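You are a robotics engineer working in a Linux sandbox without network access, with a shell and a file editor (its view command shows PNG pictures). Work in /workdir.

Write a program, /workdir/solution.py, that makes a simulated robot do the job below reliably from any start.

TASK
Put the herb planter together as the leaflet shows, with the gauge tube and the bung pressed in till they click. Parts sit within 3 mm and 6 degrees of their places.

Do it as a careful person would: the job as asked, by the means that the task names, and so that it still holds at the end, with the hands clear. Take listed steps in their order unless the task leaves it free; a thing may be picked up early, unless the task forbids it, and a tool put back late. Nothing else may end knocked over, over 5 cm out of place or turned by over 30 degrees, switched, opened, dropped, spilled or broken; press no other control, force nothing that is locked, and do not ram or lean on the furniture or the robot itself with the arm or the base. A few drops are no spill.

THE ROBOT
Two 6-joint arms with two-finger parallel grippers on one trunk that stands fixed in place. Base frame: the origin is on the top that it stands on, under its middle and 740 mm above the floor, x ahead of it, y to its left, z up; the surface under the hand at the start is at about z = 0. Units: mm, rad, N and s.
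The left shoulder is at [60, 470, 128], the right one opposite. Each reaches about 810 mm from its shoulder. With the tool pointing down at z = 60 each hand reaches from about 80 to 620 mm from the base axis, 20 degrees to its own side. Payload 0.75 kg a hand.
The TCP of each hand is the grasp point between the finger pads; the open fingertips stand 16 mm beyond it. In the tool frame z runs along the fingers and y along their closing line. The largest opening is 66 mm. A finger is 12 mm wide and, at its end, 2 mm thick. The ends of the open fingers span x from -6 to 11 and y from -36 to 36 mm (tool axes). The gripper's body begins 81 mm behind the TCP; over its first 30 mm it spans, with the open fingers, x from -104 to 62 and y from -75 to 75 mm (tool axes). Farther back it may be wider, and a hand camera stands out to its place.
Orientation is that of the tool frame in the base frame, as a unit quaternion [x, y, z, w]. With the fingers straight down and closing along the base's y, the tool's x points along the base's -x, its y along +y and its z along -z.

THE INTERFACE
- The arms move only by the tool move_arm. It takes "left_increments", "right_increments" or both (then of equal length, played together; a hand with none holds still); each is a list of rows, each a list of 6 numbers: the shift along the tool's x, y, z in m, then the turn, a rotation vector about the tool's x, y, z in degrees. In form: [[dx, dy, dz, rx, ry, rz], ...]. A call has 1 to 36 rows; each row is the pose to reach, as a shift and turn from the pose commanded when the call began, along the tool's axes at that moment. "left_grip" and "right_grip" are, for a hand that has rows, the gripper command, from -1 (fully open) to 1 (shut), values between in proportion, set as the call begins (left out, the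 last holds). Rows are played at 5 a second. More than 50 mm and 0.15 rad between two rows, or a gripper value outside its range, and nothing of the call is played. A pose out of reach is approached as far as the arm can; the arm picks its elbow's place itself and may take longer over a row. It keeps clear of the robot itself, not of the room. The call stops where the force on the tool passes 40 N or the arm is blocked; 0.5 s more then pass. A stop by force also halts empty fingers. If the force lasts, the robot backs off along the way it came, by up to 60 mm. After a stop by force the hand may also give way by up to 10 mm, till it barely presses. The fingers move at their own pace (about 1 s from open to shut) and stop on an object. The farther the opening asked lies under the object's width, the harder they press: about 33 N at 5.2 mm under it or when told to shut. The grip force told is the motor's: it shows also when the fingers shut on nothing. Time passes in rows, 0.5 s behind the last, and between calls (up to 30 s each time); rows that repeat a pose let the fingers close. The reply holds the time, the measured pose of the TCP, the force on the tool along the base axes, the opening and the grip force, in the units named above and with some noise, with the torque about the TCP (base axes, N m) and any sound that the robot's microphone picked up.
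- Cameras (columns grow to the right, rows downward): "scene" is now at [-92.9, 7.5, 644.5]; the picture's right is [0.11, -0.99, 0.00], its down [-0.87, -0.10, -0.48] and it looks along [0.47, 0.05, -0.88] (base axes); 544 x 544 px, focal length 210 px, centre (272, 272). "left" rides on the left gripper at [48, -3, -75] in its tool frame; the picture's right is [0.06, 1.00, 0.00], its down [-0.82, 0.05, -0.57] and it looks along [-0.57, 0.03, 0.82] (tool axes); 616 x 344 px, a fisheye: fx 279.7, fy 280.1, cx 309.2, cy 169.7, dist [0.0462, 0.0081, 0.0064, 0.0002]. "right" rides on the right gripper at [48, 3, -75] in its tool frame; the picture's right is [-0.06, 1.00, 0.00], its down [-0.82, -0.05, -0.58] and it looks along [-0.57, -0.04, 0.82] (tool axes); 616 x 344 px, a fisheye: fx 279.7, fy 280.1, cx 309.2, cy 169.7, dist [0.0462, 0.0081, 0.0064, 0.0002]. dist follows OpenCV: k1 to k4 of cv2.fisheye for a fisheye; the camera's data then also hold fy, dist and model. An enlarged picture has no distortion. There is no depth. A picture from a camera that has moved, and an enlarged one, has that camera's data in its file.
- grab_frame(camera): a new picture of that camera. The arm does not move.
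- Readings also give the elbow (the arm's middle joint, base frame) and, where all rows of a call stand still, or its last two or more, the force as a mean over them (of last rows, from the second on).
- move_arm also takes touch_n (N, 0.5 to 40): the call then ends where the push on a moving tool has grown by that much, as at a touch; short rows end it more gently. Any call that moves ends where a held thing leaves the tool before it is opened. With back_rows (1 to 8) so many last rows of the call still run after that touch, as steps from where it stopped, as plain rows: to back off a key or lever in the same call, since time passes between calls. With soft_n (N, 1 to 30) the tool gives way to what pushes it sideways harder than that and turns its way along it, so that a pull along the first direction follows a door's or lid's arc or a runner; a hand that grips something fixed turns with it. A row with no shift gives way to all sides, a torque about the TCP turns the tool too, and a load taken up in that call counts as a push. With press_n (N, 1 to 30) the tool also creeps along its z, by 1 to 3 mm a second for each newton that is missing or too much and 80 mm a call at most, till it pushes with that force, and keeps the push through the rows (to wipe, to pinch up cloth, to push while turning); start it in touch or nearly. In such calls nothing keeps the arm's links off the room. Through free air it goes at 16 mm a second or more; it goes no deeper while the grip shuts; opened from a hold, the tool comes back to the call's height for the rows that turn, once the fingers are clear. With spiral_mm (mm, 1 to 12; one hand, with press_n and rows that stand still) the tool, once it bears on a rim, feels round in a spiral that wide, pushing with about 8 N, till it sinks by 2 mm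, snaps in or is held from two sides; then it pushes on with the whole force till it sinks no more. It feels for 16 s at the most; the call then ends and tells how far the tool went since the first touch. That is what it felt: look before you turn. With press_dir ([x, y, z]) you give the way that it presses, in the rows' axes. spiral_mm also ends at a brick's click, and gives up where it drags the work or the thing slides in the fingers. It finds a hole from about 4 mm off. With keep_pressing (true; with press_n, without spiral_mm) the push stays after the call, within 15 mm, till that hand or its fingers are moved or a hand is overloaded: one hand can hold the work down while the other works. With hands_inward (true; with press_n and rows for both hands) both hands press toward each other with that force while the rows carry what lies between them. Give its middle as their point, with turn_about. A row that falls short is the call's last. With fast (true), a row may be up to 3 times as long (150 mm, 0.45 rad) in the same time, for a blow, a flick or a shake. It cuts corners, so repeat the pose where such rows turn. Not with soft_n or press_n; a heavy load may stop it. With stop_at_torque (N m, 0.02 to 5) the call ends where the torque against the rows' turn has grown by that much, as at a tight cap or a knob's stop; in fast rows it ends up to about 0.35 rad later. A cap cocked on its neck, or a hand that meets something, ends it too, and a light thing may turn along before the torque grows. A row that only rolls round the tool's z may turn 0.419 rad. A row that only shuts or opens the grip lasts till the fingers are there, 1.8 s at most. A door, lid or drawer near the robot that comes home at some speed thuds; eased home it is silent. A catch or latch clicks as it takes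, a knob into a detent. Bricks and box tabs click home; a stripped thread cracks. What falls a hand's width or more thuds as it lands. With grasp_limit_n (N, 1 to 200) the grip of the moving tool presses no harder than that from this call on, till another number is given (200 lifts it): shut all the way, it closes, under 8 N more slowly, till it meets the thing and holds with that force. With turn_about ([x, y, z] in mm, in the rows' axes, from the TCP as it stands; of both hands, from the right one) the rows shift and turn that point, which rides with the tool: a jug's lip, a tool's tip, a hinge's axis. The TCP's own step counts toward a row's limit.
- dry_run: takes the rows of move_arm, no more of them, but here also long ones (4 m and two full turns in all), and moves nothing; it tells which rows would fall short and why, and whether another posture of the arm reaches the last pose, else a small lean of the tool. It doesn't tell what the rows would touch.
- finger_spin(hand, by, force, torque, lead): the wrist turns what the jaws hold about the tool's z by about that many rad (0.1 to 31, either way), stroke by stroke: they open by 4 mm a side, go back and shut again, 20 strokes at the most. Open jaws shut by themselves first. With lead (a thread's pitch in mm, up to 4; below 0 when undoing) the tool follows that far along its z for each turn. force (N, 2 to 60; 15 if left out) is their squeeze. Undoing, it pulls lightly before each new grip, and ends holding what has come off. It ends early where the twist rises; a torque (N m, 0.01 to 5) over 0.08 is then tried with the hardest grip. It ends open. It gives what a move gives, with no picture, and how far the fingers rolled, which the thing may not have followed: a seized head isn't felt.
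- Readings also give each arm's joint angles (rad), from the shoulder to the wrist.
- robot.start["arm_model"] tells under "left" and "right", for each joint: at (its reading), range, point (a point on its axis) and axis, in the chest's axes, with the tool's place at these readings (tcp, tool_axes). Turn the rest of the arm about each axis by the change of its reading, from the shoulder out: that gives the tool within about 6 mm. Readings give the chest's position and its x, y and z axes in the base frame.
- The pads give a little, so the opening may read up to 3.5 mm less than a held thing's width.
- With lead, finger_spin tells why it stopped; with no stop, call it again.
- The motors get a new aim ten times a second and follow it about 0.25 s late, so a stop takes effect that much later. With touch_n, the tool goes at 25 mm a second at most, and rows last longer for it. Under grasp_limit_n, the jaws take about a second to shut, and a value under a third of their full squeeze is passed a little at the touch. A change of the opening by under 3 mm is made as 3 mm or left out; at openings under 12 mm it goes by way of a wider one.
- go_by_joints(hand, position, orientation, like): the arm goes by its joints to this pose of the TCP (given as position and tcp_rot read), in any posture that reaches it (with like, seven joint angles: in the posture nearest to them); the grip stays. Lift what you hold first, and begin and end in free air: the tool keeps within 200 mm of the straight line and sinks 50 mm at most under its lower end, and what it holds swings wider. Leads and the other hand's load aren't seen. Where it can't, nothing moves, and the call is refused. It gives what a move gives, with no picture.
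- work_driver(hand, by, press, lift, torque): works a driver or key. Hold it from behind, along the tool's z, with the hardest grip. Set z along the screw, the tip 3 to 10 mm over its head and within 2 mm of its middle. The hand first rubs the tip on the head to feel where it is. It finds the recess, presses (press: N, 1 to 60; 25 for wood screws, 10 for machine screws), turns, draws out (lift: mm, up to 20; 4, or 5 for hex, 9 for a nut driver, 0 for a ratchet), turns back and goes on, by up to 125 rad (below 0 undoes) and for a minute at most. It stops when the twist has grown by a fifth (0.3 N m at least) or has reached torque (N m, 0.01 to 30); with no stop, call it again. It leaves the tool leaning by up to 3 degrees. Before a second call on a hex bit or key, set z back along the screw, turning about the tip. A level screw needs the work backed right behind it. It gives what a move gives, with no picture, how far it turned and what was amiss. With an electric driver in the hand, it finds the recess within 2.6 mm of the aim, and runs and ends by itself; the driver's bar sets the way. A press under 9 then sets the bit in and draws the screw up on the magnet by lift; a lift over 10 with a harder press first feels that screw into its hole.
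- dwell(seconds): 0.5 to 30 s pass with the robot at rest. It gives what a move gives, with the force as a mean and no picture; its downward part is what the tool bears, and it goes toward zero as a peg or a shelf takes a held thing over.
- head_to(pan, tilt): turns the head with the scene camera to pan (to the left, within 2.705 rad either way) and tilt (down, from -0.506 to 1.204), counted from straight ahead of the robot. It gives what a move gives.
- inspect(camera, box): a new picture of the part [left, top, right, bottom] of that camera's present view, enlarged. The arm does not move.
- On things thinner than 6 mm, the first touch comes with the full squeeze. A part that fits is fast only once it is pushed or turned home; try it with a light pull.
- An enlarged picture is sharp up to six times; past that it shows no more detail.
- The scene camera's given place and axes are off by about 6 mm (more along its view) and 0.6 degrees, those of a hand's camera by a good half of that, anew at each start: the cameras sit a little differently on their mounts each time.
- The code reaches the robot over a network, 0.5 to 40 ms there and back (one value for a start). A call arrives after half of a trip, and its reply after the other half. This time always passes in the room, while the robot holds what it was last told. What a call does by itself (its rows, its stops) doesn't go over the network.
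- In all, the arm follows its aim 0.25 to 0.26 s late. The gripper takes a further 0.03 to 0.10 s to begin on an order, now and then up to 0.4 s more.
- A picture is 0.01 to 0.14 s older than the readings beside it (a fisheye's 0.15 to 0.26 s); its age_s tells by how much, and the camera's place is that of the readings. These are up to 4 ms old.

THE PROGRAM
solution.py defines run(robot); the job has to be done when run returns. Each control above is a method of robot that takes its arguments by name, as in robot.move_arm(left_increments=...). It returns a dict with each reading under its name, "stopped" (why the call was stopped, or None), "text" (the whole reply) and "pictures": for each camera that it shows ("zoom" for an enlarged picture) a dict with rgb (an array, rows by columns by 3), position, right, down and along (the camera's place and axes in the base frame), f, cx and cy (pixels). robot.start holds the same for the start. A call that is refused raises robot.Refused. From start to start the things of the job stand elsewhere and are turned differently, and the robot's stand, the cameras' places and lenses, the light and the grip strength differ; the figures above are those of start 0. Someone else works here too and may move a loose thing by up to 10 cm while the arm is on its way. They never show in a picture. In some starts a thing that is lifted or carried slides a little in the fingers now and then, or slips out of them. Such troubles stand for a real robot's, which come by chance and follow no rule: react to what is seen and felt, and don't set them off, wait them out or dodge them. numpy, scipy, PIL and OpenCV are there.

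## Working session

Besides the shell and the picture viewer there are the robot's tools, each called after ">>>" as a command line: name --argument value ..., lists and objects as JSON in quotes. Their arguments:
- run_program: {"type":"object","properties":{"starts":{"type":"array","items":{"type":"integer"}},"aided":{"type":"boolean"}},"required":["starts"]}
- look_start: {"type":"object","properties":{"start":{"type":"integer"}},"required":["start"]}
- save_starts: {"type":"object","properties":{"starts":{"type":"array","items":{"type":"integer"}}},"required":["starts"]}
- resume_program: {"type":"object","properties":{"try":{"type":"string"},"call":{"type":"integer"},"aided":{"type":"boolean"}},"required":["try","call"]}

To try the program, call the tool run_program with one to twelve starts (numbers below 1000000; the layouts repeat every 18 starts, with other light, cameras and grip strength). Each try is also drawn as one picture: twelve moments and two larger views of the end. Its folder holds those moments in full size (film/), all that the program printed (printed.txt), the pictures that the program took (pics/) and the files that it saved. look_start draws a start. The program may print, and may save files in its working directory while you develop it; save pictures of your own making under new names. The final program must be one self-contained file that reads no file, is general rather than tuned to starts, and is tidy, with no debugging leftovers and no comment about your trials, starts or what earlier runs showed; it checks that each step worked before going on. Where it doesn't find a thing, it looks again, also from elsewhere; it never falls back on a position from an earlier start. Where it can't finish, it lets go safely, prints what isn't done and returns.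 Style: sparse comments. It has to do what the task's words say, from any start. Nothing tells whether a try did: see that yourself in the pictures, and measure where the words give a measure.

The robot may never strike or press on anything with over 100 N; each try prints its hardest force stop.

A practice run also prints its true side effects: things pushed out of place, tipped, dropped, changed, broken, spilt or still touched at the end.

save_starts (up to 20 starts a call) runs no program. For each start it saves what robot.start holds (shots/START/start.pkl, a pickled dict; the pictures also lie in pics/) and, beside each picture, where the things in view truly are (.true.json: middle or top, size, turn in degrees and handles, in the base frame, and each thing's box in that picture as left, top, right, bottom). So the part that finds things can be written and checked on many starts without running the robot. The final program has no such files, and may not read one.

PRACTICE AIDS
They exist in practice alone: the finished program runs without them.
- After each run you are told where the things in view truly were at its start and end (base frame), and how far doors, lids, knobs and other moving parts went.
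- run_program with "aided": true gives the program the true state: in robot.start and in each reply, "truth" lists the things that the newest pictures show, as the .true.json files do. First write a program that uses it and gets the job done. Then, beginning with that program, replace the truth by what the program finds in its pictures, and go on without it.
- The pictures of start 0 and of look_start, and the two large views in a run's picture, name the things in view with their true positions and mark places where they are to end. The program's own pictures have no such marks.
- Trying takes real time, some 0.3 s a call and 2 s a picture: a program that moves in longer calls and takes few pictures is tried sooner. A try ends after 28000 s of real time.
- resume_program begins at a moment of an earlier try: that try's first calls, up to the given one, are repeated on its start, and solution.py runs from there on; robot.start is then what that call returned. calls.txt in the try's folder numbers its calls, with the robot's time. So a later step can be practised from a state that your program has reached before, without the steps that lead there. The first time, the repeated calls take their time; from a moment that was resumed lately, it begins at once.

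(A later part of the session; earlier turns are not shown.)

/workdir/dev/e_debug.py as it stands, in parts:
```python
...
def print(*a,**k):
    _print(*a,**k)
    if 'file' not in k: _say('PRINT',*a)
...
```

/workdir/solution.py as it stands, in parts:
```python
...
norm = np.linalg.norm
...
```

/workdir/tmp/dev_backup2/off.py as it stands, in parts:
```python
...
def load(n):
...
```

```bash
cd /workdir && python3 - <<'EOF'
import json,glob,re,numpy as np,cv2
from PIL import Image
L={60:(434,-67,-87),61:(541,-141,-93),62:(556,-33,-93),63:(562,48,-89),65:(492,31,-89),66:(604,49,-94),67:(536,-29,-87),68:(550,-133,-89),69:(487,-23,-85),70:(496,-30,-95),71:(595,-63,-95)}
outs=[]
for s,(x,y,a) in list(L.items())[:9]:
    d=glob.glob(f'runs/02[45]_start{s}')[0]
    f=sorted(glob.glob(d+'/pics/*_scene.png'))[1]
    c=json.load(open(f[:-4]+'.json')); im=np.array(Image.open(f).convert('RGB'))
    a=np.radians(a); R=np.array([[np.cos(a),-np.sin(a),0],[np.sin(a),np.cos(a),0],[0,0,1]])
    P=np.array([[-215,0,270],[215,0,270],[215,-97,0],[-215,-97,0]],float)@R.T+[x,y,0]
    pos=np.array(c['position']); M=np.array([c['right'],c['down'],c['along']])
    q=(P-pos)@M.T; uv=q[:,:2]/q[:,2:]*c['f']+[c['cx'],c['cy']]
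    H=cv2.getPerspectiveTransform(uv.astype(np.float32),np.float32([[0,0],[430,0],[430,290],[0,290]]))
    outs.append(cv2.warpPerspective(im,H,(430,290),flags=cv2.INTER_CUBIC))
Image.fromarray(np.vstack([np.hstack(outs[i:i+3]) for i in (0,3,6)])).save('leaflets_check.png')
EOF
ls *.png | head -60
```

```text
leaflets_check.png
```

View /workdir/leaflets_check.png

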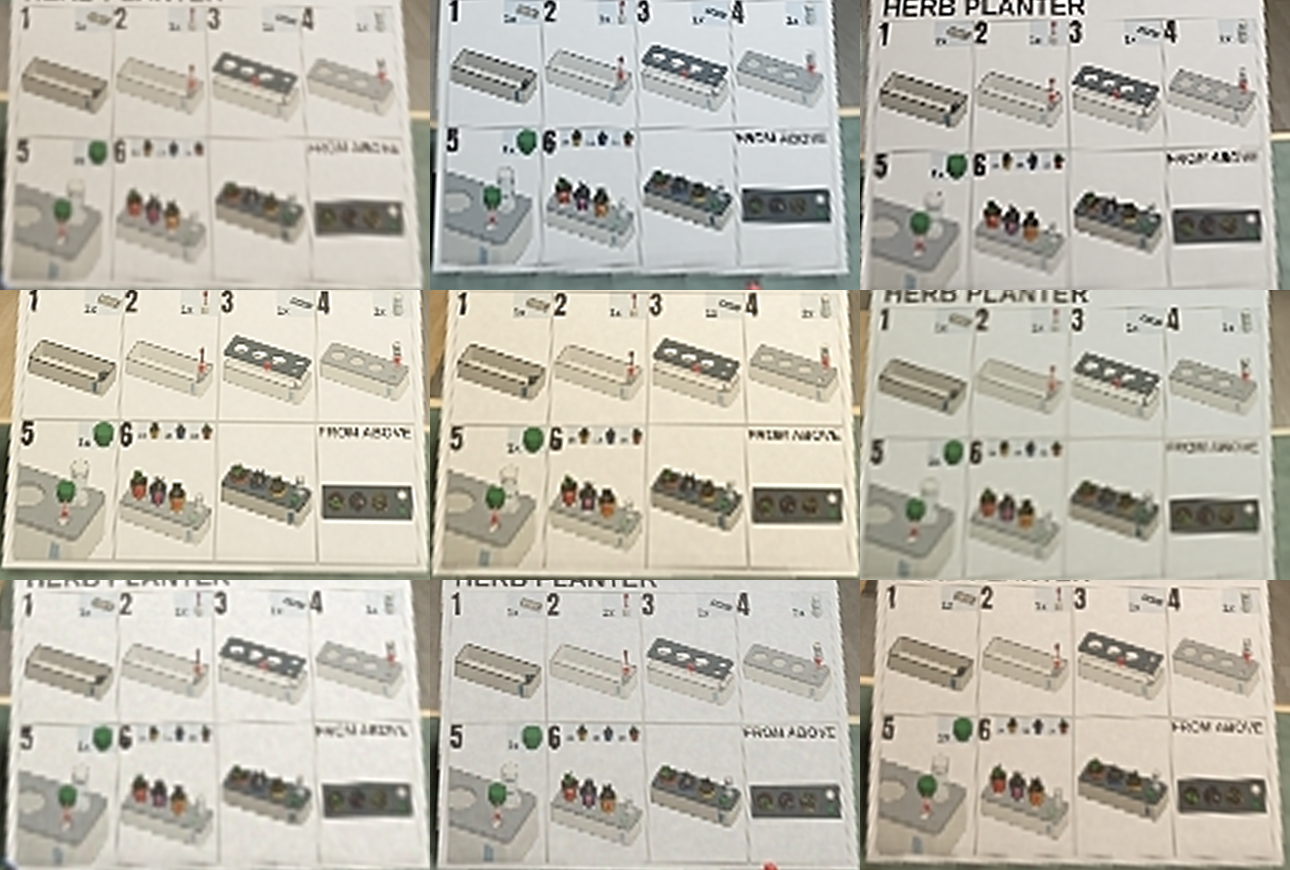

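>>> run_program --starts '[72,73,74,75,76,77]'

```text
start 72: the program ran to its end; ended at 811 s after 646 calls; force stops 0; side effects: none; picture: runs/026_start72/film.png
truly, at the start (base frame, mm): planter tank middle [171.0, 30.0, 30.0], turned -89.0 degrees; planter deck middle [310.0, 20.0, 7.0], turned -90.0 degrees; basil seedling middle [243.0, 232.0, 62.0], turned -93.0 degrees; chive seedling middle [326.0, 227.0, 62.0], turned -93.0 degrees; cress seedling middle [143.0, 276.0, 62.0], turned 106.0 degrees; level float middle [261.0, -104.0, 16.0], turned -9.0 degrees; gauge tube middle [289.0, -259.0, 13.0], turned -74.0 degrees; filler bung middle [165.0, -208.0, 21.0], turned -85.0 degrees; planter leaflet middle [482.0, 11.0, 133.0], turned -89.0 degrees; gauge board middle [235.0, -203.0, 9.0], turned -85.0 degrees; seedling board middle [243.0, 232.0, 9.0], turned -93.0 degrees
truly, at the end (base frame, mm): planter tank middle [171.0, 30.0, 30.0], turned -89.0 degrees; planter deck middle [171.0, 29.0, 60.0], turned -89.0 degrees; basil seedling middle [170.0, 121.0, 70.0], turned 135.0 degrees; chive seedling middle [171.0, 56.0, 70.0], turned 107.0 degrees; cress seedling middle [172.0, -9.0, 70.0], turned 85.0 degrees; level float middle [193.0, -75.0, 49.0], turned 3.0 degrees; gauge tube middle [194.0, -75.0, 91.0], turned 173.0 degrees; filler bung middle [152.0, -76.0, 69.0], turned -121.0 degrees; seedling board middle [243.0, 232.0, 9.0], turned -93.0 degrees; gauge board middle [235.0, -203.0, 9.0], turned -85.0 degrees
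the planter is put together

start 73: the program ran to its end; ended at 832 s after 644 calls; force stops 0; side effects: none; picture: runs/026_start73/film.png
truly, at the start (base frame, mm): planter tank middle [159.0, 29.0, 30.0], turned -71.0 degrees; planter deck middle [319.0, 21.0, 7.0], turned -89.0 degrees; basil seedling middle [227.0, 255.0, 62.0], turned -15.0 degrees; chive seedling middle [324.0, 210.0, 62.0], turned 85.0 degrees; cress seedling middle [31.0, 255.0, 27.0], turned -103.0 degrees; level float middle [221.0, -126.0, 45.0], turned -36.0 degrees; gauge tube middle [281.0, -277.0, 13.0], turned -118.0 degrees; filler bung middle [297.0, -131.0, 13.0], turned -3.0 degrees; gauge board middle [235.0, -195.0, 9.0], turned -90.0 degrees; planter leaflet middle [505.0, 60.0, 133.0], turned -89.0 degrees; seedling board middle [235.0, 240.0, 9.0], turned -90.0 degrees
truly, at the end (base frame, mm): planter tank middle [159.0, 27.0, 30.0], turned -71.0 degrees; planter deck middle [159.0, 27.0, 60.0], turned -71.0 degrees; basil seedling middle [130.0, 113.0, 70.0], turned 80.0 degrees; chive seedling middle [151.0, 52.0, 70.0], turned 171.0 degrees; cress seedling middle [172.0, -10.0, 70.0], turned 26.0 degrees; level float middle [211.0, -67.0, 49.0], turned -16.0 degrees; gauge tube middle [212.0, -67.0, 91.0], turned -111.0 degrees; filler bung middle [173.0, -81.0, 70.0], turned 157.0 degrees; seedling board middle [235.0, 240.0, 9.0], turned -90.0 degrees; gauge board middle [235.0, -195.0, 9.0], turned -90.0 degrees
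the planter is put together

start 74: the program ran to its end; ended at 767 s after 608 calls; force stops 0; side effects: none; picture: runs/026_start74/film.png
truly, at the start (base frame, mm): planter tank middle [193.0, -22.0, 30.0], turned -72.0 degrees; planter deck middle [360.0, -30.0, 7.0], turned -90.0 degrees; basil seedling middle [241.0, 300.0, 27.0], turned -22.0 degrees; chive seedling middle [343.0, 155.0, 62.0], turned -163.0 degrees; cress seedling middle [209.0, 187.0, 62.0], turned -92.0 degrees; level float middle [460.0, -253.0, 12.0], turned 92.0 degrees; gauge tube middle [285.0, -245.0, 43.0], turned -90.0 degrees; filler bung middle [319.0, -180.0, 12.0], turned 175.0 degrees; seedling board middle [292.0, 185.0, 9.0], turned -92.0 degrees; planter leaflet middle [558.0, 32.0, 133.0], turned -93.0 degrees; gauge board middle [285.0, -245.0, 9.0], turned -90.0 degrees
truly, at the end (base frame, mm): planter tank middle [193.0, -25.0, 30.0], turned -72.0 degrees; planter deck middle [193.0, -25.0, 60.0], turned -72.0 degrees; basil seedling middle [166.0, 62.0, 70.0], turned -171.0 degrees; chive seedling middle [185.0, 0.0, 70.0], turned -95.0 degrees; cress seedling middle [205.0, -62.0, 70.0], turned 42.0 degrees; level float middle [245.0, -119.0, 49.0], turned 9.0 degrees; gauge tube middle [244.0, -119.0, 91.0], turned -89.0 degrees; filler bung middle [204.0, -132.0, 69.0], turned -44.0 degrees; gauge board middle [285.0, -245.0, 9.0], turned -90.0 degrees; seedling board middle [292.0, 185.0, 9.0], turned -92.0 degrees
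the planter is put together

start 75: the program ran to its end; ended at 855 s after 641 calls; force stops 0; side effects: none; picture: runs/026_start75/film.png
truly, at the start (base frame, mm): planter tank middle [128.0, 5.0, 30.0], turned 83.0 degrees; planter deck middle [260.0, 20.0, 7.0], turned -90.0 degrees; basil seedling middle [190.0, 204.0, 62.0], turned 25.0 degrees; chive seedling middle [278.0, 261.0, 62.0], turned -104.0 degrees; cress seedling middle [102.0, 240.0, 62.0], turned -90.0 degrees; level float middle [194.0, -302.0, 12.0], turned -179.0 degrees; gauge tube middle [198.0, -191.0, 43.0], turned -91.0 degrees; filler bung middle [128.0, -190.0, 21.0], turned -91.0 degrees; planter leaflet middle [443.0, 65.0, 133.0], turned -86.0 degrees; gauge board middle [198.0, -191.0, 9.0], turned -91.0 degrees; seedling board middle [185.0, 240.0, 9.0], turned -90.0 degrees
truly, at the end (base frame, mm): planter tank middle [128.0, 4.0, 30.0], turned 83.0 degrees; planter deck middle [129.0, 3.0, 60.0], turned 83.0 degrees; basil seedling middle [118.0, -89.0, 70.0], turned -50.0 degrees; chive seedling middle [126.0, -25.0, 70.0], turned 178.0 degrees; cress seedling middle [134.0, 40.0, 70.0], turned -92.0 degrees; level float middle [120.0, 110.0, 49.0], turned 99.0 degrees; gauge tube middle [121.0, 109.0, 91.0], turned -127.0 degrees; filler bung middle [163.0, 104.0, 69.0], turned 13.0 degrees; seedling board middle [185.0, 240.0, 9.0], turned -90.0 degrees; gauge board middle [198.0, -192.0, 9.0], turned -91.0 degrees
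the right arm: stopped in row 1 (right hand): the held thing left the tool; the commanded pose is now the measured one
the planter is put together

start 76: the program ran to its end; ended at 934 s after 697 calls; force stops 0; side effects: none; picture: runs/026_start76/film.png
truly, at the start (base frame, mm): planter tank middle [113.0, 70.0, 30.0], turned -89.0 degrees; planter deck middle [260.0, 70.0, 7.0], turned -90.0 degrees; basil seedling middle [177.0, 325.0, 62.0], turned 14.0 degrees; chive seedling middle [262.0, 157.0, 32.0], turned -179.0 degrees; cress seedling middle [286.0, 331.0, 62.0], turned -118.0 degrees; level float middle [305.0, -137.0, 45.0], turned -16.0 degrees; gauge tube middle [214.0, -87.0, 13.0], turned -111.0 degrees; filler bung middle [224.0, -195.0, 12.0], turned 105.0 degrees; seedling board middle [185.0, 290.0, 9.0], turned -90.0 degrees; planter leaflet middle [460.0, 94.0, 133.0], turned -85.0 degrees; gauge board middle [185.0, -145.0, 9.0], turned -90.0 degrees
truly, at the end (base frame, mm): planter tank middle [114.0, 70.0, 30.0], turned -89.0 degrees; planter deck middle [114.0, 69.0, 60.0], turned -89.0 degrees; basil seedling middle [114.0, 162.0, 70.0], turned 79.0 degrees; chive seedling middle [114.0, 95.0, 70.0], turned -152.0 degrees; cress seedling middle [115.0, 31.0, 70.0], turned 179.0 degrees; level float middle [135.0, -35.0, 49.0], turned -34.0 degrees; gauge tube middle [136.0, -36.0, 91.0], turned 92.0 degrees; filler bung middle [94.0, -36.0, 69.0], turned 35.0 degrees; seedling board middle [185.0, 290.0, 9.0], turned -90.0 degrees; gauge board middle [185.0, -145.0, 9.0], turned -90.0 degrees
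the planter is put together

start 77: the program ran to its end; ended at 808 s after 647 calls; force stops 0; side effects: none; picture: runs/026_start77/film.png
truly, at the start (base frame, mm): planter tank middle [203.0, -17.0, 30.0], turned -82.0 degrees; planter deck middle [346.0, -39.0, 7.0], turned -84.0 degrees; basil seedling middle [317.0, 180.0, 62.0], turned -46.0 degrees; chive seedling middle [395.0, 211.0, 62.0], turned 90.0 degrees; cress seedling middle [236.0, 224.0, 62.0], turned 93.0 degrees; level float middle [380.0, -244.0, 63.0], turned -69.0 degrees; gauge tube middle [224.0, -191.0, 13.0], turned -84.0 degrees; filler bung middle [172.0, -243.0, 12.0], turned 91.0 degrees; planter leaflet middle [569.0, -41.0, 133.0], turned -92.0 degrees; seedling board middle [285.0, 190.0, 9.0], turned -90.0 degrees; gauge board middle [295.0, -238.0, 9.0], turned -86.0 degrees
truly, at the end (base frame, mm): planter tank middle [203.0, -17.0, 30.0], turned -82.0 degrees; planter deck middle [203.0, -18.0, 60.0], turned -83.0 degrees; basil seedling middle [191.0, 73.0, 70.0], turned -129.0 degrees; chive seedling middle [199.0, 8.0, 70.0], turned -45.0 degrees; cress seedling middle [208.0, -56.0, 70.0], turned 172.0 degrees; level float middle [236.0, -119.0, 49.0], turned -173.0 degrees; gauge tube middle [236.0, -120.0, 91.0], turned 141.0 degrees; filler bung middle [194.0, -125.0, 69.0], turned -47.0 degrees; gauge board middle [299.0, -235.0, 9.0], turned -88.0 degrees; seedling board middle [285.0, 190.0, 9.0], turned -90.0 degrees
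the fingers met something on the way to the tube
the planter is put together
```

>>> run_program --starts '[78,79,80,81,82,83]'

```text
start 78: the program ran to its end; ended at 892 s after 686 calls; force stops 0; side effects: none; picture: runs/027_start78/film.png
truly, at the start (base frame, mm): planter tank middle [130.0, -84.0, 30.0], turned -93.0 degrees; planter deck middle [257.0, -74.0, 7.0], turned -88.0 degrees; basil seedling middle [149.0, 103.0, 62.0], turned 110.0 degrees; chive seedling middle [268.0, 140.0, 62.0], turned -90.0 degrees; cress seedling middle [94.0, 231.0, 27.0], turned -41.0 degrees; level float middle [265.0, -201.0, 16.0], turned -138.0 degrees; gauge tube middle [185.0, -295.0, 43.0], turned -90.0 degrees; filler bung middle [59.0, -306.0, 13.0], turned 94.0 degrees; planter leaflet middle [434.0, -67.0, 133.0], turned -87.0 degrees; seedling board middle [185.0, 140.0, 9.0], turned -90.0 degrees; gauge board middle [185.0, -295.0, 9.0], turned -90.0 degrees
truly, at the end (base frame, mm): planter tank middle [131.0, -87.0, 30.0], turned -93.0 degrees; planter deck middle [131.0, -88.0, 60.0], turned -93.0 degrees; basil seedling middle [135.0, 4.0, 70.0], turned -5.0 degrees; chive seedling middle [132.0, -61.0, 70.0], turned 111.0 degrees; cress seedling middle [129.0, -126.0, 70.0], turned 111.0 degrees; level float middle [146.0, -193.0, 49.0], turned 81.0 degrees; gauge tube middle [145.0, -194.0, 91.0], turned 175.0 degrees; filler bung middle [103.0, -192.0, 69.0], turned 32.0 degrees; gauge board middle [185.0, -295.0, 9.0], turned -90.0 degrees; seedling board middle [185.0, 140.0, 9.0], turned -90.0 degrees
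the float slid in the fingers
the planter is put together

start 79: the program ran to its end; ended at 709 s after 562 calls; force stops 0; side effects: none; picture: runs/027_start79/film.png
truly, at the start (base frame, mm): planter tank middle [225.0, -13.0, 30.0], turned -87.0 degrees; planter deck middle [350.0, -30.0, 7.0], turned -88.0 degrees; basil seedling middle [285.0, 190.0, 62.0], turned -90.0 degrees; chive seedling middle [353.0, 282.0, 27.0], turned 0.0 degrees; cress seedling middle [173.0, 214.0, 62.0], turned 77.0 degrees; level float middle [340.0, -208.0, 63.0], turned -61.0 degrees; gauge tube middle [285.0, -245.0, 43.0], turned -90.0 degrees; filler bung middle [248.0, -309.0, 12.0], turned -180.0 degrees; planter leaflet middle [541.0, -141.0, 133.0], turned -93.0 degrees; seedling board middle [285.0, 190.0, 9.0], turned -90.0 degrees; gauge board middle [285.0, -245.0, 9.0], turned -90.0 degrees
truly, at the end (base frame, mm): planter tank middle [226.0, -13.0, 30.0], turned -87.0 degrees; planter deck middle [226.0, -13.0, 60.0], turned -87.0 degrees; basil seedling middle [222.0, 78.0, 70.0], turned -22.0 degrees; chive seedling middle [225.0, 13.0, 70.0], turned -90.0 degrees; cress seedling middle [228.0, -52.0, 70.0], turned 144.0 degrees; level float middle [251.0, -116.0, 49.0], turned 31.0 degrees; gauge tube middle [251.0, -117.0, 91.0], turned -56.0 degrees; filler bung middle [209.0, -119.0, 69.0], turned 102.0 degrees; gauge board middle [285.0, -244.0, 9.0], turned -90.0 degrees; seedling board middle [285.0, 190.0, 9.0], turned -90.0 degrees
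the bung is not where it was
the planter is put together

start 80: the program ran to its end; ended at 764 s after 607 calls; force stops 0; side effects: none; picture: runs/027_start80/film.png
truly, at the start (base frame, mm): planter tank middle [227.0, -32.0, 30.0], turned -92.0 degrees; planter deck middle [376.0, -32.0, 7.0], turned -95.0 degrees; basil seedling middle [280.0, 180.0, 62.0], turned 93.0 degrees; chive seedling middle [422.0, 299.0, 27.0], turned -52.0 degrees; cress seedling middle [191.0, 177.0, 62.0], turned 24.0 degrees; level float middle [135.0, -225.0, 12.0], turned 86.0 degrees; gauge tube middle [303.0, -249.0, 43.0], turned -91.0 degrees; filler bung middle [395.0, -186.0, 12.0], turned 177.0 degrees; gauge board middle [303.0, -249.0, 9.0], turned -91.0 degrees; seedling board middle [304.0, 189.0, 9.0], turned -84.0 degrees; planter leaflet middle [556.0, -33.0, 133.0], turned -93.0 degrees
truly, at the end (base frame, mm): planter tank middle [227.0, -31.0, 30.0], turned -92.0 degrees; planter deck middle [227.0, -32.0, 60.0], turned -93.0 degrees; basil seedling middle [231.0, 59.0, 70.0], turned 88.0 degrees; chive seedling middle [229.0, -5.0, 70.0], turned -153.0 degrees; cress seedling middle [225.0, -69.0, 70.0], turned -5.0 degrees; level float middle [242.0, -138.0, 49.0], turned -27.0 degrees; gauge tube middle [242.0, -138.0, 91.0], turned -97.0 degrees; filler bung middle [200.0, -136.0, 69.0], turned -85.0 degrees; gauge board middle [303.0, -249.0, 9.0], turned -91.0 degrees; seedling board middle [304.0, 189.0, 9.0], turned -84.0 degrees
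the planter is put together

start 81: the program ran to its end; ended at 856 s after 645 calls; force stops 0; side effects: none; picture: runs/027_start81/film.png
truly, at the start (base frame, mm): planter tank middle [217.0, -29.0, 30.0], turned -89.0 degrees; planter deck middle [377.0, -31.0, 7.0], turned -89.0 degrees; basil seedling middle [321.0, 156.0, 62.0], turned -20.0 degrees; chive seedling middle [407.0, 312.0, 27.0], turned 71.0 degrees; cress seedling middle [226.0, 171.0, 62.0], turned 53.0 degrees; level float middle [363.0, -157.0, 16.0], turned 3.0 degrees; gauge tube middle [198.0, -180.0, 13.0], turned 91.0 degrees; filler bung middle [215.0, -245.0, 21.0], turned -90.0 degrees; seedling board middle [283.0, 190.0, 9.0], turned -102.0 degrees; gauge board middle [285.0, -245.0, 9.0], turned -90.0 degrees; planter leaflet middle [562.0, 48.0, 133.0], turned -89.0 degrees
truly, at the end (base frame, mm): planter tank middle [217.0, -29.0, 30.0], turned -89.0 degrees; planter deck middle [218.0, -30.0, 60.0], turned -89.0 degrees; basil seedling middle [217.0, 62.0, 70.0], turned 74.0 degrees; chive seedling middle [217.0, -4.0, 70.0], turned -28.0 degrees; cress seedling middle [218.0, -68.0, 70.0], turned 144.0 degrees; level float middle [239.0, -134.0, 49.0], turned 61.0 degrees; gauge tube middle [239.0, -135.0, 91.0], turned 61.0 degrees; filler bung middle [197.0, -135.0, 69.0], turned 17.0 degrees; gauge board middle [285.0, -245.0, 9.0], turned -90.0 degrees; seedling board middle [283.0, 190.0, 9.0], turned -102.0 degrees
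the planter is put together

start 82: the program ran to its end; ended at 864 s after 659 calls; force stops 0; side effects: none; picture: runs/027_start82/film.png
truly, at the start (base frame, mm): planter tank middle [166.0, 79.0, 30.0], turned -89.0 degrees; planter deck middle [291.0, 83.0, 7.0], turned -89.0 degrees; basil seedling middle [335.0, 384.0, 27.0], turned -19.0 degrees; chive seedling middle [407.0, 203.0, 27.0], turned 111.0 degrees; cress seedling middle [152.0, 290.0, 62.0], turned -90.0 degrees; level float middle [161.0, -85.0, 45.0], turned 55.0 degrees; gauge tube middle [235.0, -145.0, 43.0], turned -90.0 degrees; filler bung middle [108.0, -161.0, 12.0], turned 92.0 degrees; planter leaflet middle [485.0, -36.0, 133.0], turned -92.0 degrees; gauge board middle [235.0, -145.0, 9.0], turned -90.0 degrees; seedling board middle [235.0, 290.0, 9.0], turned -90.0 degrees
truly, at the end (base frame, mm): planter tank middle [166.0, 80.0, 30.0], turned -88.0 degrees; planter deck middle [166.0, 79.0, 60.0], turned -88.0 degrees; basil seedling middle [164.0, 170.0, 70.0], turned 99.0 degrees; chive seedling middle [165.0, 106.0, 70.0], turned 116.0 degrees; cress seedling middle [167.0, 41.0, 70.0], turned -87.0 degrees; level float middle [189.0, -25.0, 49.0], turned -10.0 degrees; gauge tube middle [189.0, -25.0, 91.0], turned -87.0 degrees; filler bung middle [148.0, -26.0, 69.0], turned -138.0 degrees; seedling board middle [235.0, 290.0, 9.0], turned -90.0 degrees; gauge board middle [235.0, -145.0, 9.0], turned -90.0 degrees
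the planter is put together

start 83: the program ran to its end; ended at 797 s after 637 calls; force stops 0; side effects: none; picture: runs/027_start83/film.png
truly, at the start (base frame, mm): planter tank middle [162.0, 20.0, 30.0], turned -79.0 degrees; planter deck middle [324.0, 13.0, 7.0], turned -89.0 degrees; basil seedling middle [263.0, 279.0, 62.0], turned 20.0 degrees; chive seedling middle [325.0, 110.0, 33.0], turned 163.0 degrees; cress seedling middle [145.0, 261.0, 62.0], turned -54.0 degrees; level float middle [236.0, -229.0, 63.0], turned 86.0 degrees; gauge tube middle [185.0, -262.0, 13.0], turned -89.0 degrees; filler bung middle [165.0, -195.0, 21.0], turned -90.0 degrees; planter leaflet middle [492.0, 31.0, 133.0], turned -89.0 degrees; gauge board middle [235.0, -195.0, 9.0], turned -90.0 degrees; seedling board middle [235.0, 240.0, 9.0], turned -90.0 degrees
truly, at the end (base frame, mm): planter tank middle [162.0, 21.0, 30.0], turned -79.0 degrees; planter deck middle [162.0, 21.0, 60.0], turned -79.0 degrees; basil seedling middle [144.0, 110.0, 70.0], turned 50.0 degrees; chive seedling middle [157.0, 46.0, 70.0], turned 83.0 degrees; cress seedling middle [169.0, -17.0, 70.0], turned -180.0 degrees; level float middle [202.0, -79.0, 49.0], turned 123.0 degrees; gauge tube middle [202.0, -79.0, 91.0], turned -71.0 degrees; filler bung middle [161.0, -87.0, 69.0], turned -11.0 degrees; seedling board middle [235.0, 240.0, 9.0], turned -90.0 degrees; gauge board middle [235.0, -195.0, 9.0], turned -90.0 degrees
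the left arm: stopped in row 3 (left hand): the held thing left the tool; the commanded pose is now the measured one
the planter is put together
```

```bash
cd /workdir && cmp solution.py runs/027_start83/solution.py && cmp solution.py runs/026_start72/solution.py && echo same file && python3 - <<'EOF'
import numpy as np,glob,json,cv2
from PIL import Image,ImageDraw
# tank(x,y,yaw), deck, basil, chive, cress, float, tube, bung
E={72:((171,30,-89),(171,29,60),(170,121,70),(171,56,70),(172,-9,70),(193,-75,49),(194,-75,91),(152,-76,69)),
73:((159,27,-71),(159,27,60),(130,113,70),(151,52,70),(172,-10,70),(211,-67,49),(212,-67,91),(173,-81,70)),
74:((193,-25,-72),(193,-25,60),(166,62,70),(185,0,70),(205,-62,70),(245,-119,49),(244,-119,91),(204,-132,69)),
75:((128,4,83),(129,3,60),(118,-89,70),(126,-25,70),(134,40,70),(120,110,49),(121,109,91),(163,104,69)),
76:((114,70,-89),(114,69,60),(114,162,70),(114,95,70),(115,31,70),(135,-35,49),(136,-36,91),(94,-36,69)),
77:((203,-17,-82),(203,-18,60),(191,73,70),(199,8,70),(208,-56,70),(236,-119,49),(236,-120,91),(194,-125,69)),
78:((131,-87,-93),(131,-88,60),(135,4,70),(132,-61,70),(129,-126,70),(146,-193,49),(145,-194,91),(103,-192,69)),
79:((226,-13,-87),(226,-13,60),(222,78,70),(225,13,70),(228,-52,70),(251,-116,49),(251,-117,91),(209,-119,69)),
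80:((227,-31,-92),(227,-32,60),(231,59,70),(229,-5,70),(225,-69,70),(242,-138,49),(242,-138,91),(200,-136,69)),
81:((217,-29,-89),(218,-30,60),(217,62,70),(217,-4,70),(218,-68,70),(239,-134,49),(239,-135,91),(197,-135,69)),
82:((166,80,-88),(166,79,60),(164,170,70),(165,106,70),(167,41,70),(189,-25,49),(189,-25,91),(148,-26,69)),
83:((162,21,-79),(162,21,60),(144,110,70),(157,46,70),(169,-17,70),(202,-79,49),(202,-79,91),(161,-87,69))}
N=[(0,0,60),(-92,0,70),(-27,0,70),(38,0,70),(105,20,49),(105,20,91),(105,-22,69.5)]
print('start deck basil chive cress float tube bung')
tiles=[]
for s,(t,*P) in E.items():
    a=np.radians(t[2]);R=np.array([[np.cos(a),-np.sin(a),0],[np.sin(a),np.cos(a),0],[0,0,1]])
    print(s,np.linalg.norm(np.array(P)-(np.array(N)@R.T+[t[0],t[1],0]),axis=1).round(1))
    d=glob.glob(f'runs/02[67]_start{s}')[0]
    sc=sorted(glob.glob(d+'/pics/*_scene.png'))[-1]
    zs=[z for z in sorted(glob.glob(d+'/pics/*_zoom.png')) if z>sc][:2]
    out=np.zeros((250,420,3),np.uint8)
    for z in zs:
        c=json.load(open(z[:-4]+'.json'));im=np.array(Image.open(z).convert('RGB'))
        Q=np.array([[-185,110,66],[185,110,66],[185,-110,66],[-185,-110,66]],float)@R.T+[t[0],t[1],0]
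        q=(Q-c['position'])@np.array([c['right'],c['down'],c['along']]).T;uv=q[:,:2]/q[:,2:]*c['f']+[c['cx'],c['cy']]
        H=cv2.getPerspectiveTransform(uv.astype(np.float32),np.float32([[0,0],[420,0],[420,250],[0,250]]))
        w=cv2.warpPerspective(im,H,(420,250));m=cv2.warpPerspective(np.ones(im.shape[:2],np.float32),H,(420,250))>0.99
        out[m]=w[m]
    I=Image.fromarray(out);ImageDraw.Draw(I).text((4,4),str(s),fill=(255,255,0));tiles.append(np.array(I))
Image.fromarray(np.vstack([np.hstack(tiles[i:i+3]) for i in (0,3,6,9)])).save('ends_check.png')
EOF
```

```text
same file
start deck basil chive cress float tube bung
72 [1.  1.2 1.1 1.1 0.4 1.2 1.4]
73 [0.  1.4 1.  1.2 1.6 1.2 1.7]
74 [0.  1.5 0.8 0.9 0.6 0.6 0.8]
75 [1.4 2.1 2.6 2.2 1.1 1.7 1.7]
76 [1.  1.6 2.1 1.1 0.9 1.4 0.8]
77 [1.  1.4 1.8 1.4 1.6 2.3 2.1]
78 [1.  1.2 1.  1.1 0.5 1.2 1.5]
79 [0.  1.2 1.  1.1 0.9 0.5 0.7]
80 [1.  2.1 1.4 0.7 1.9 1.9 1.7]
81 [1.4 1.9 2.1 1.1 0.4 1.4 0.8]
82 [1.  2.3 1.  1.1 1.  1.  0.7]
83 [0.  1.4 1.5 0.7 0.8 0.8 1. ]
```

View /workdir/ends_check.png

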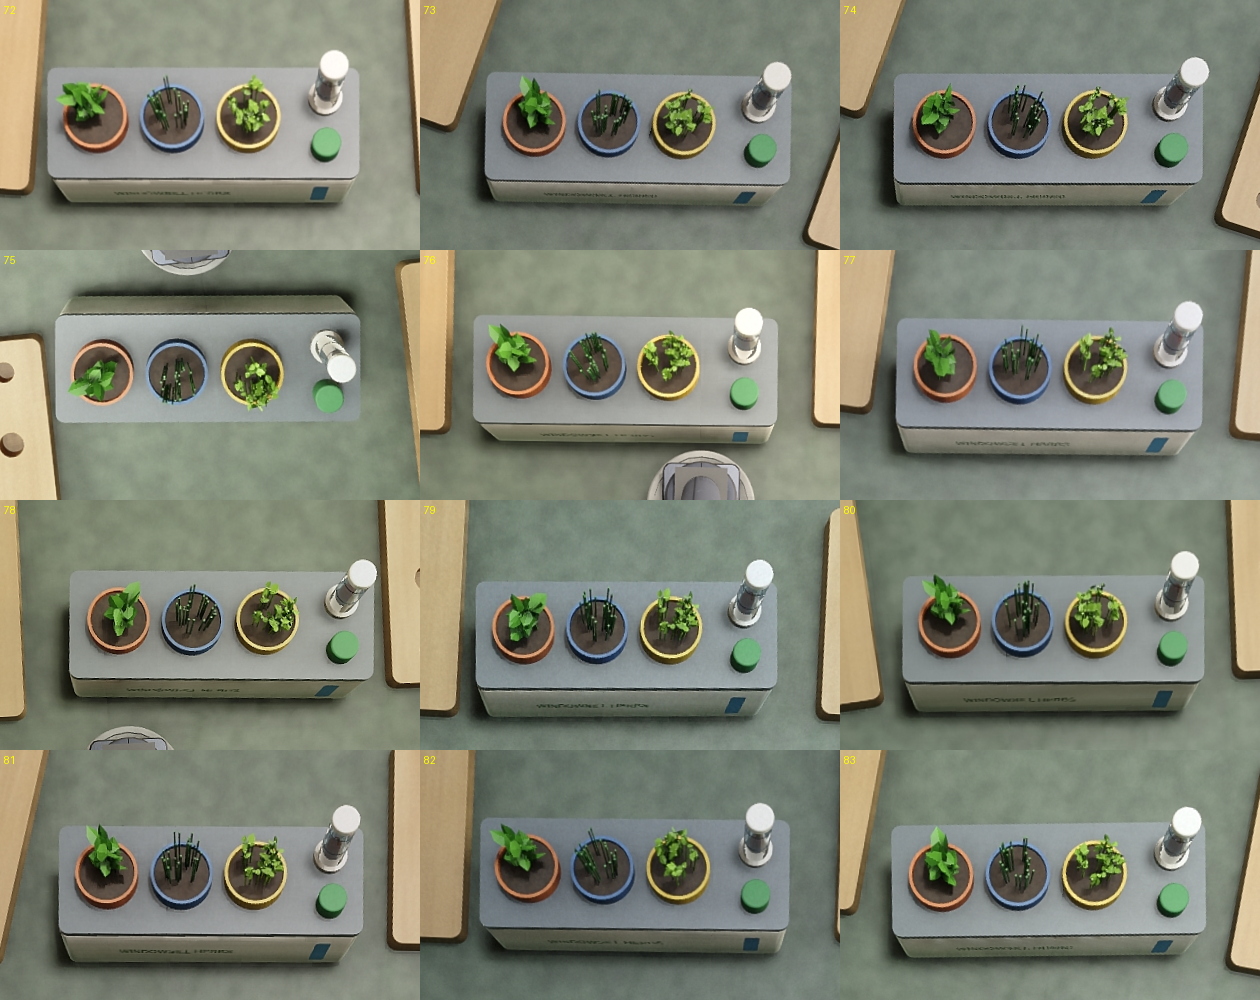

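View /workdir/runs/026_start75/film.png

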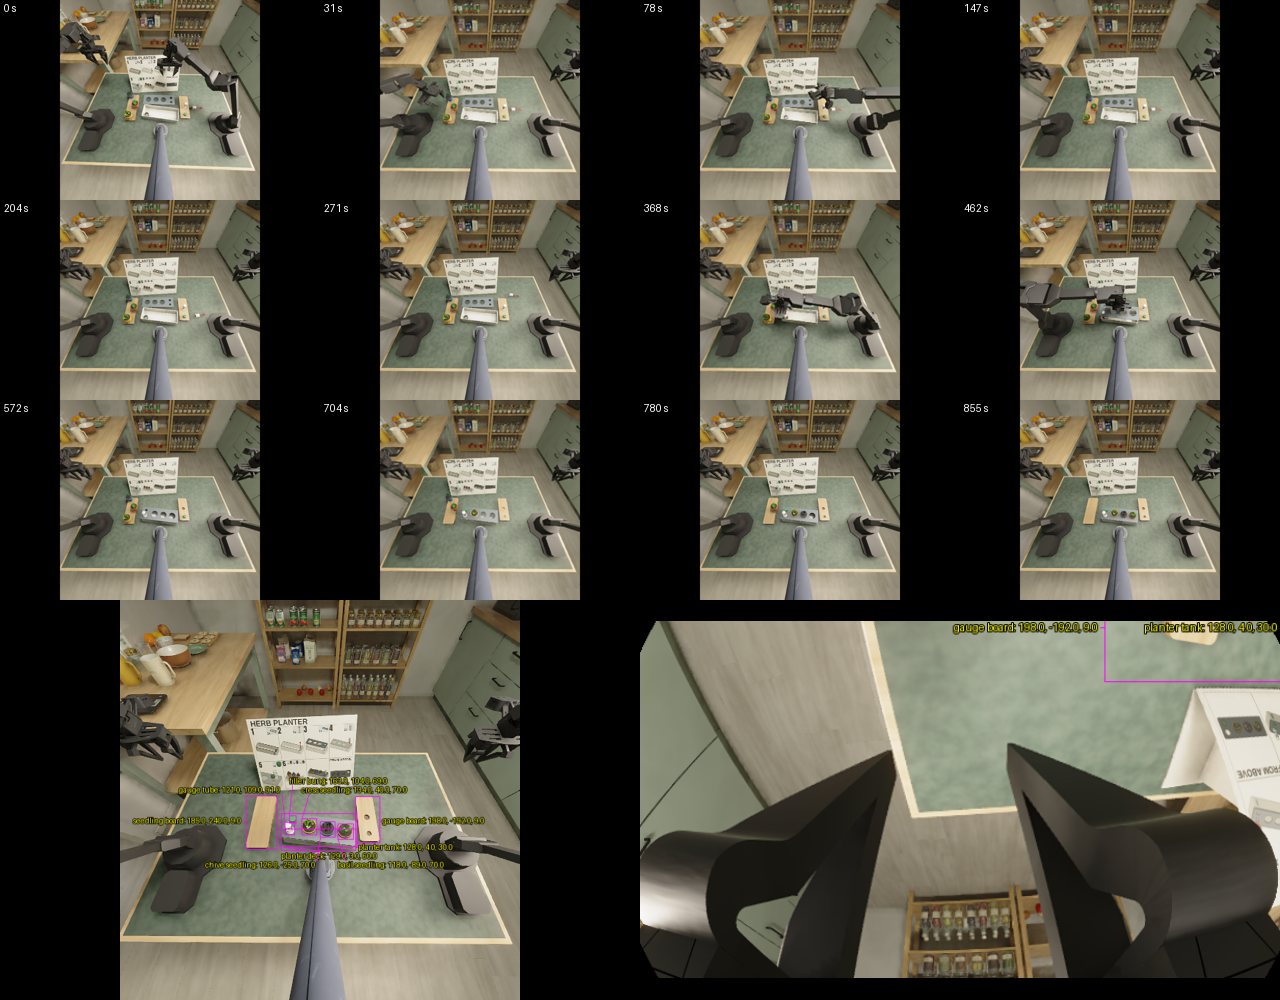

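View /workdir/runs/027_start83/film.png

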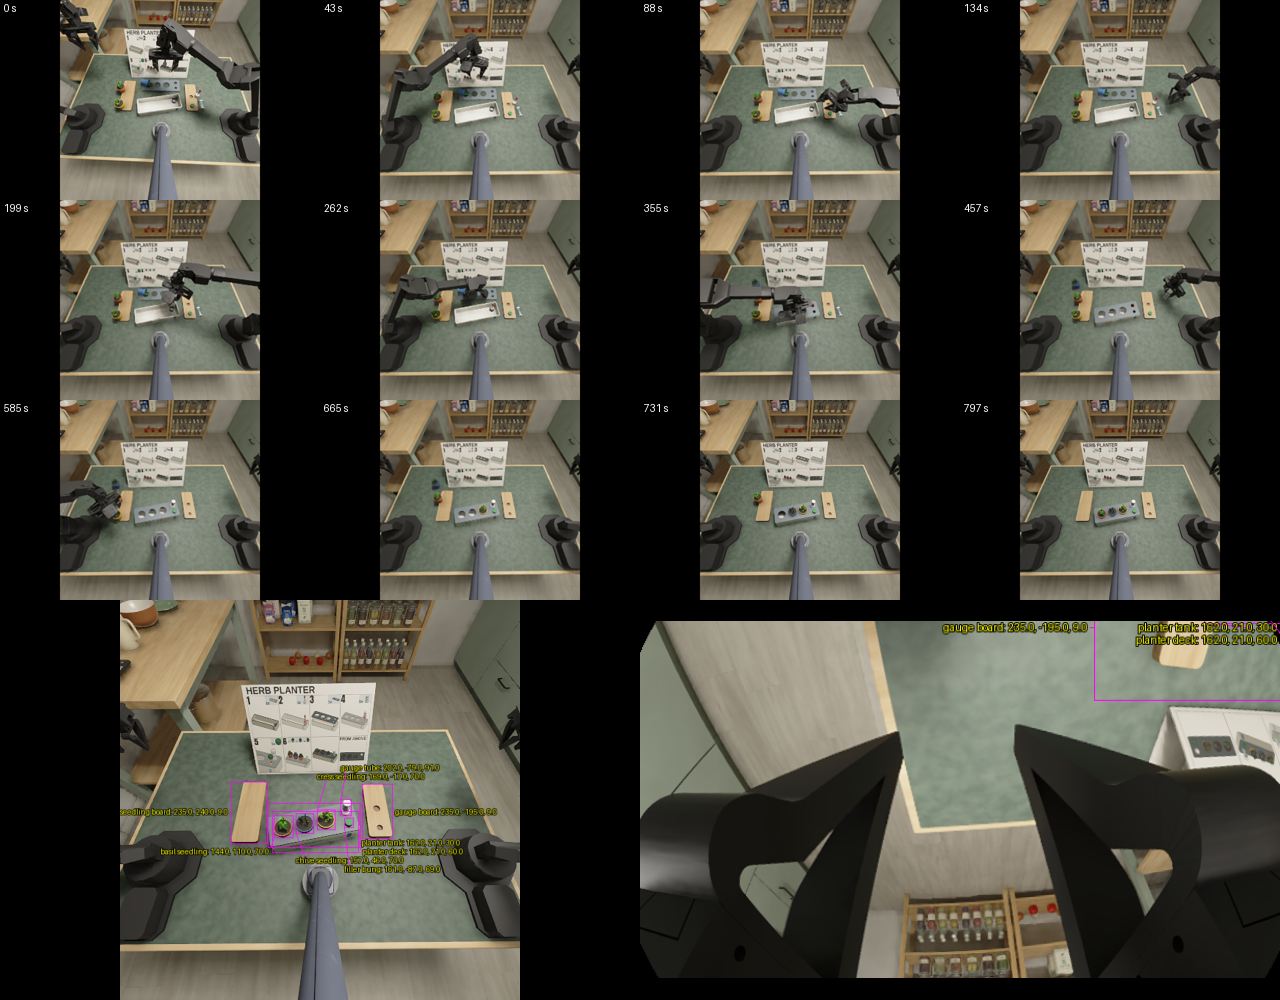

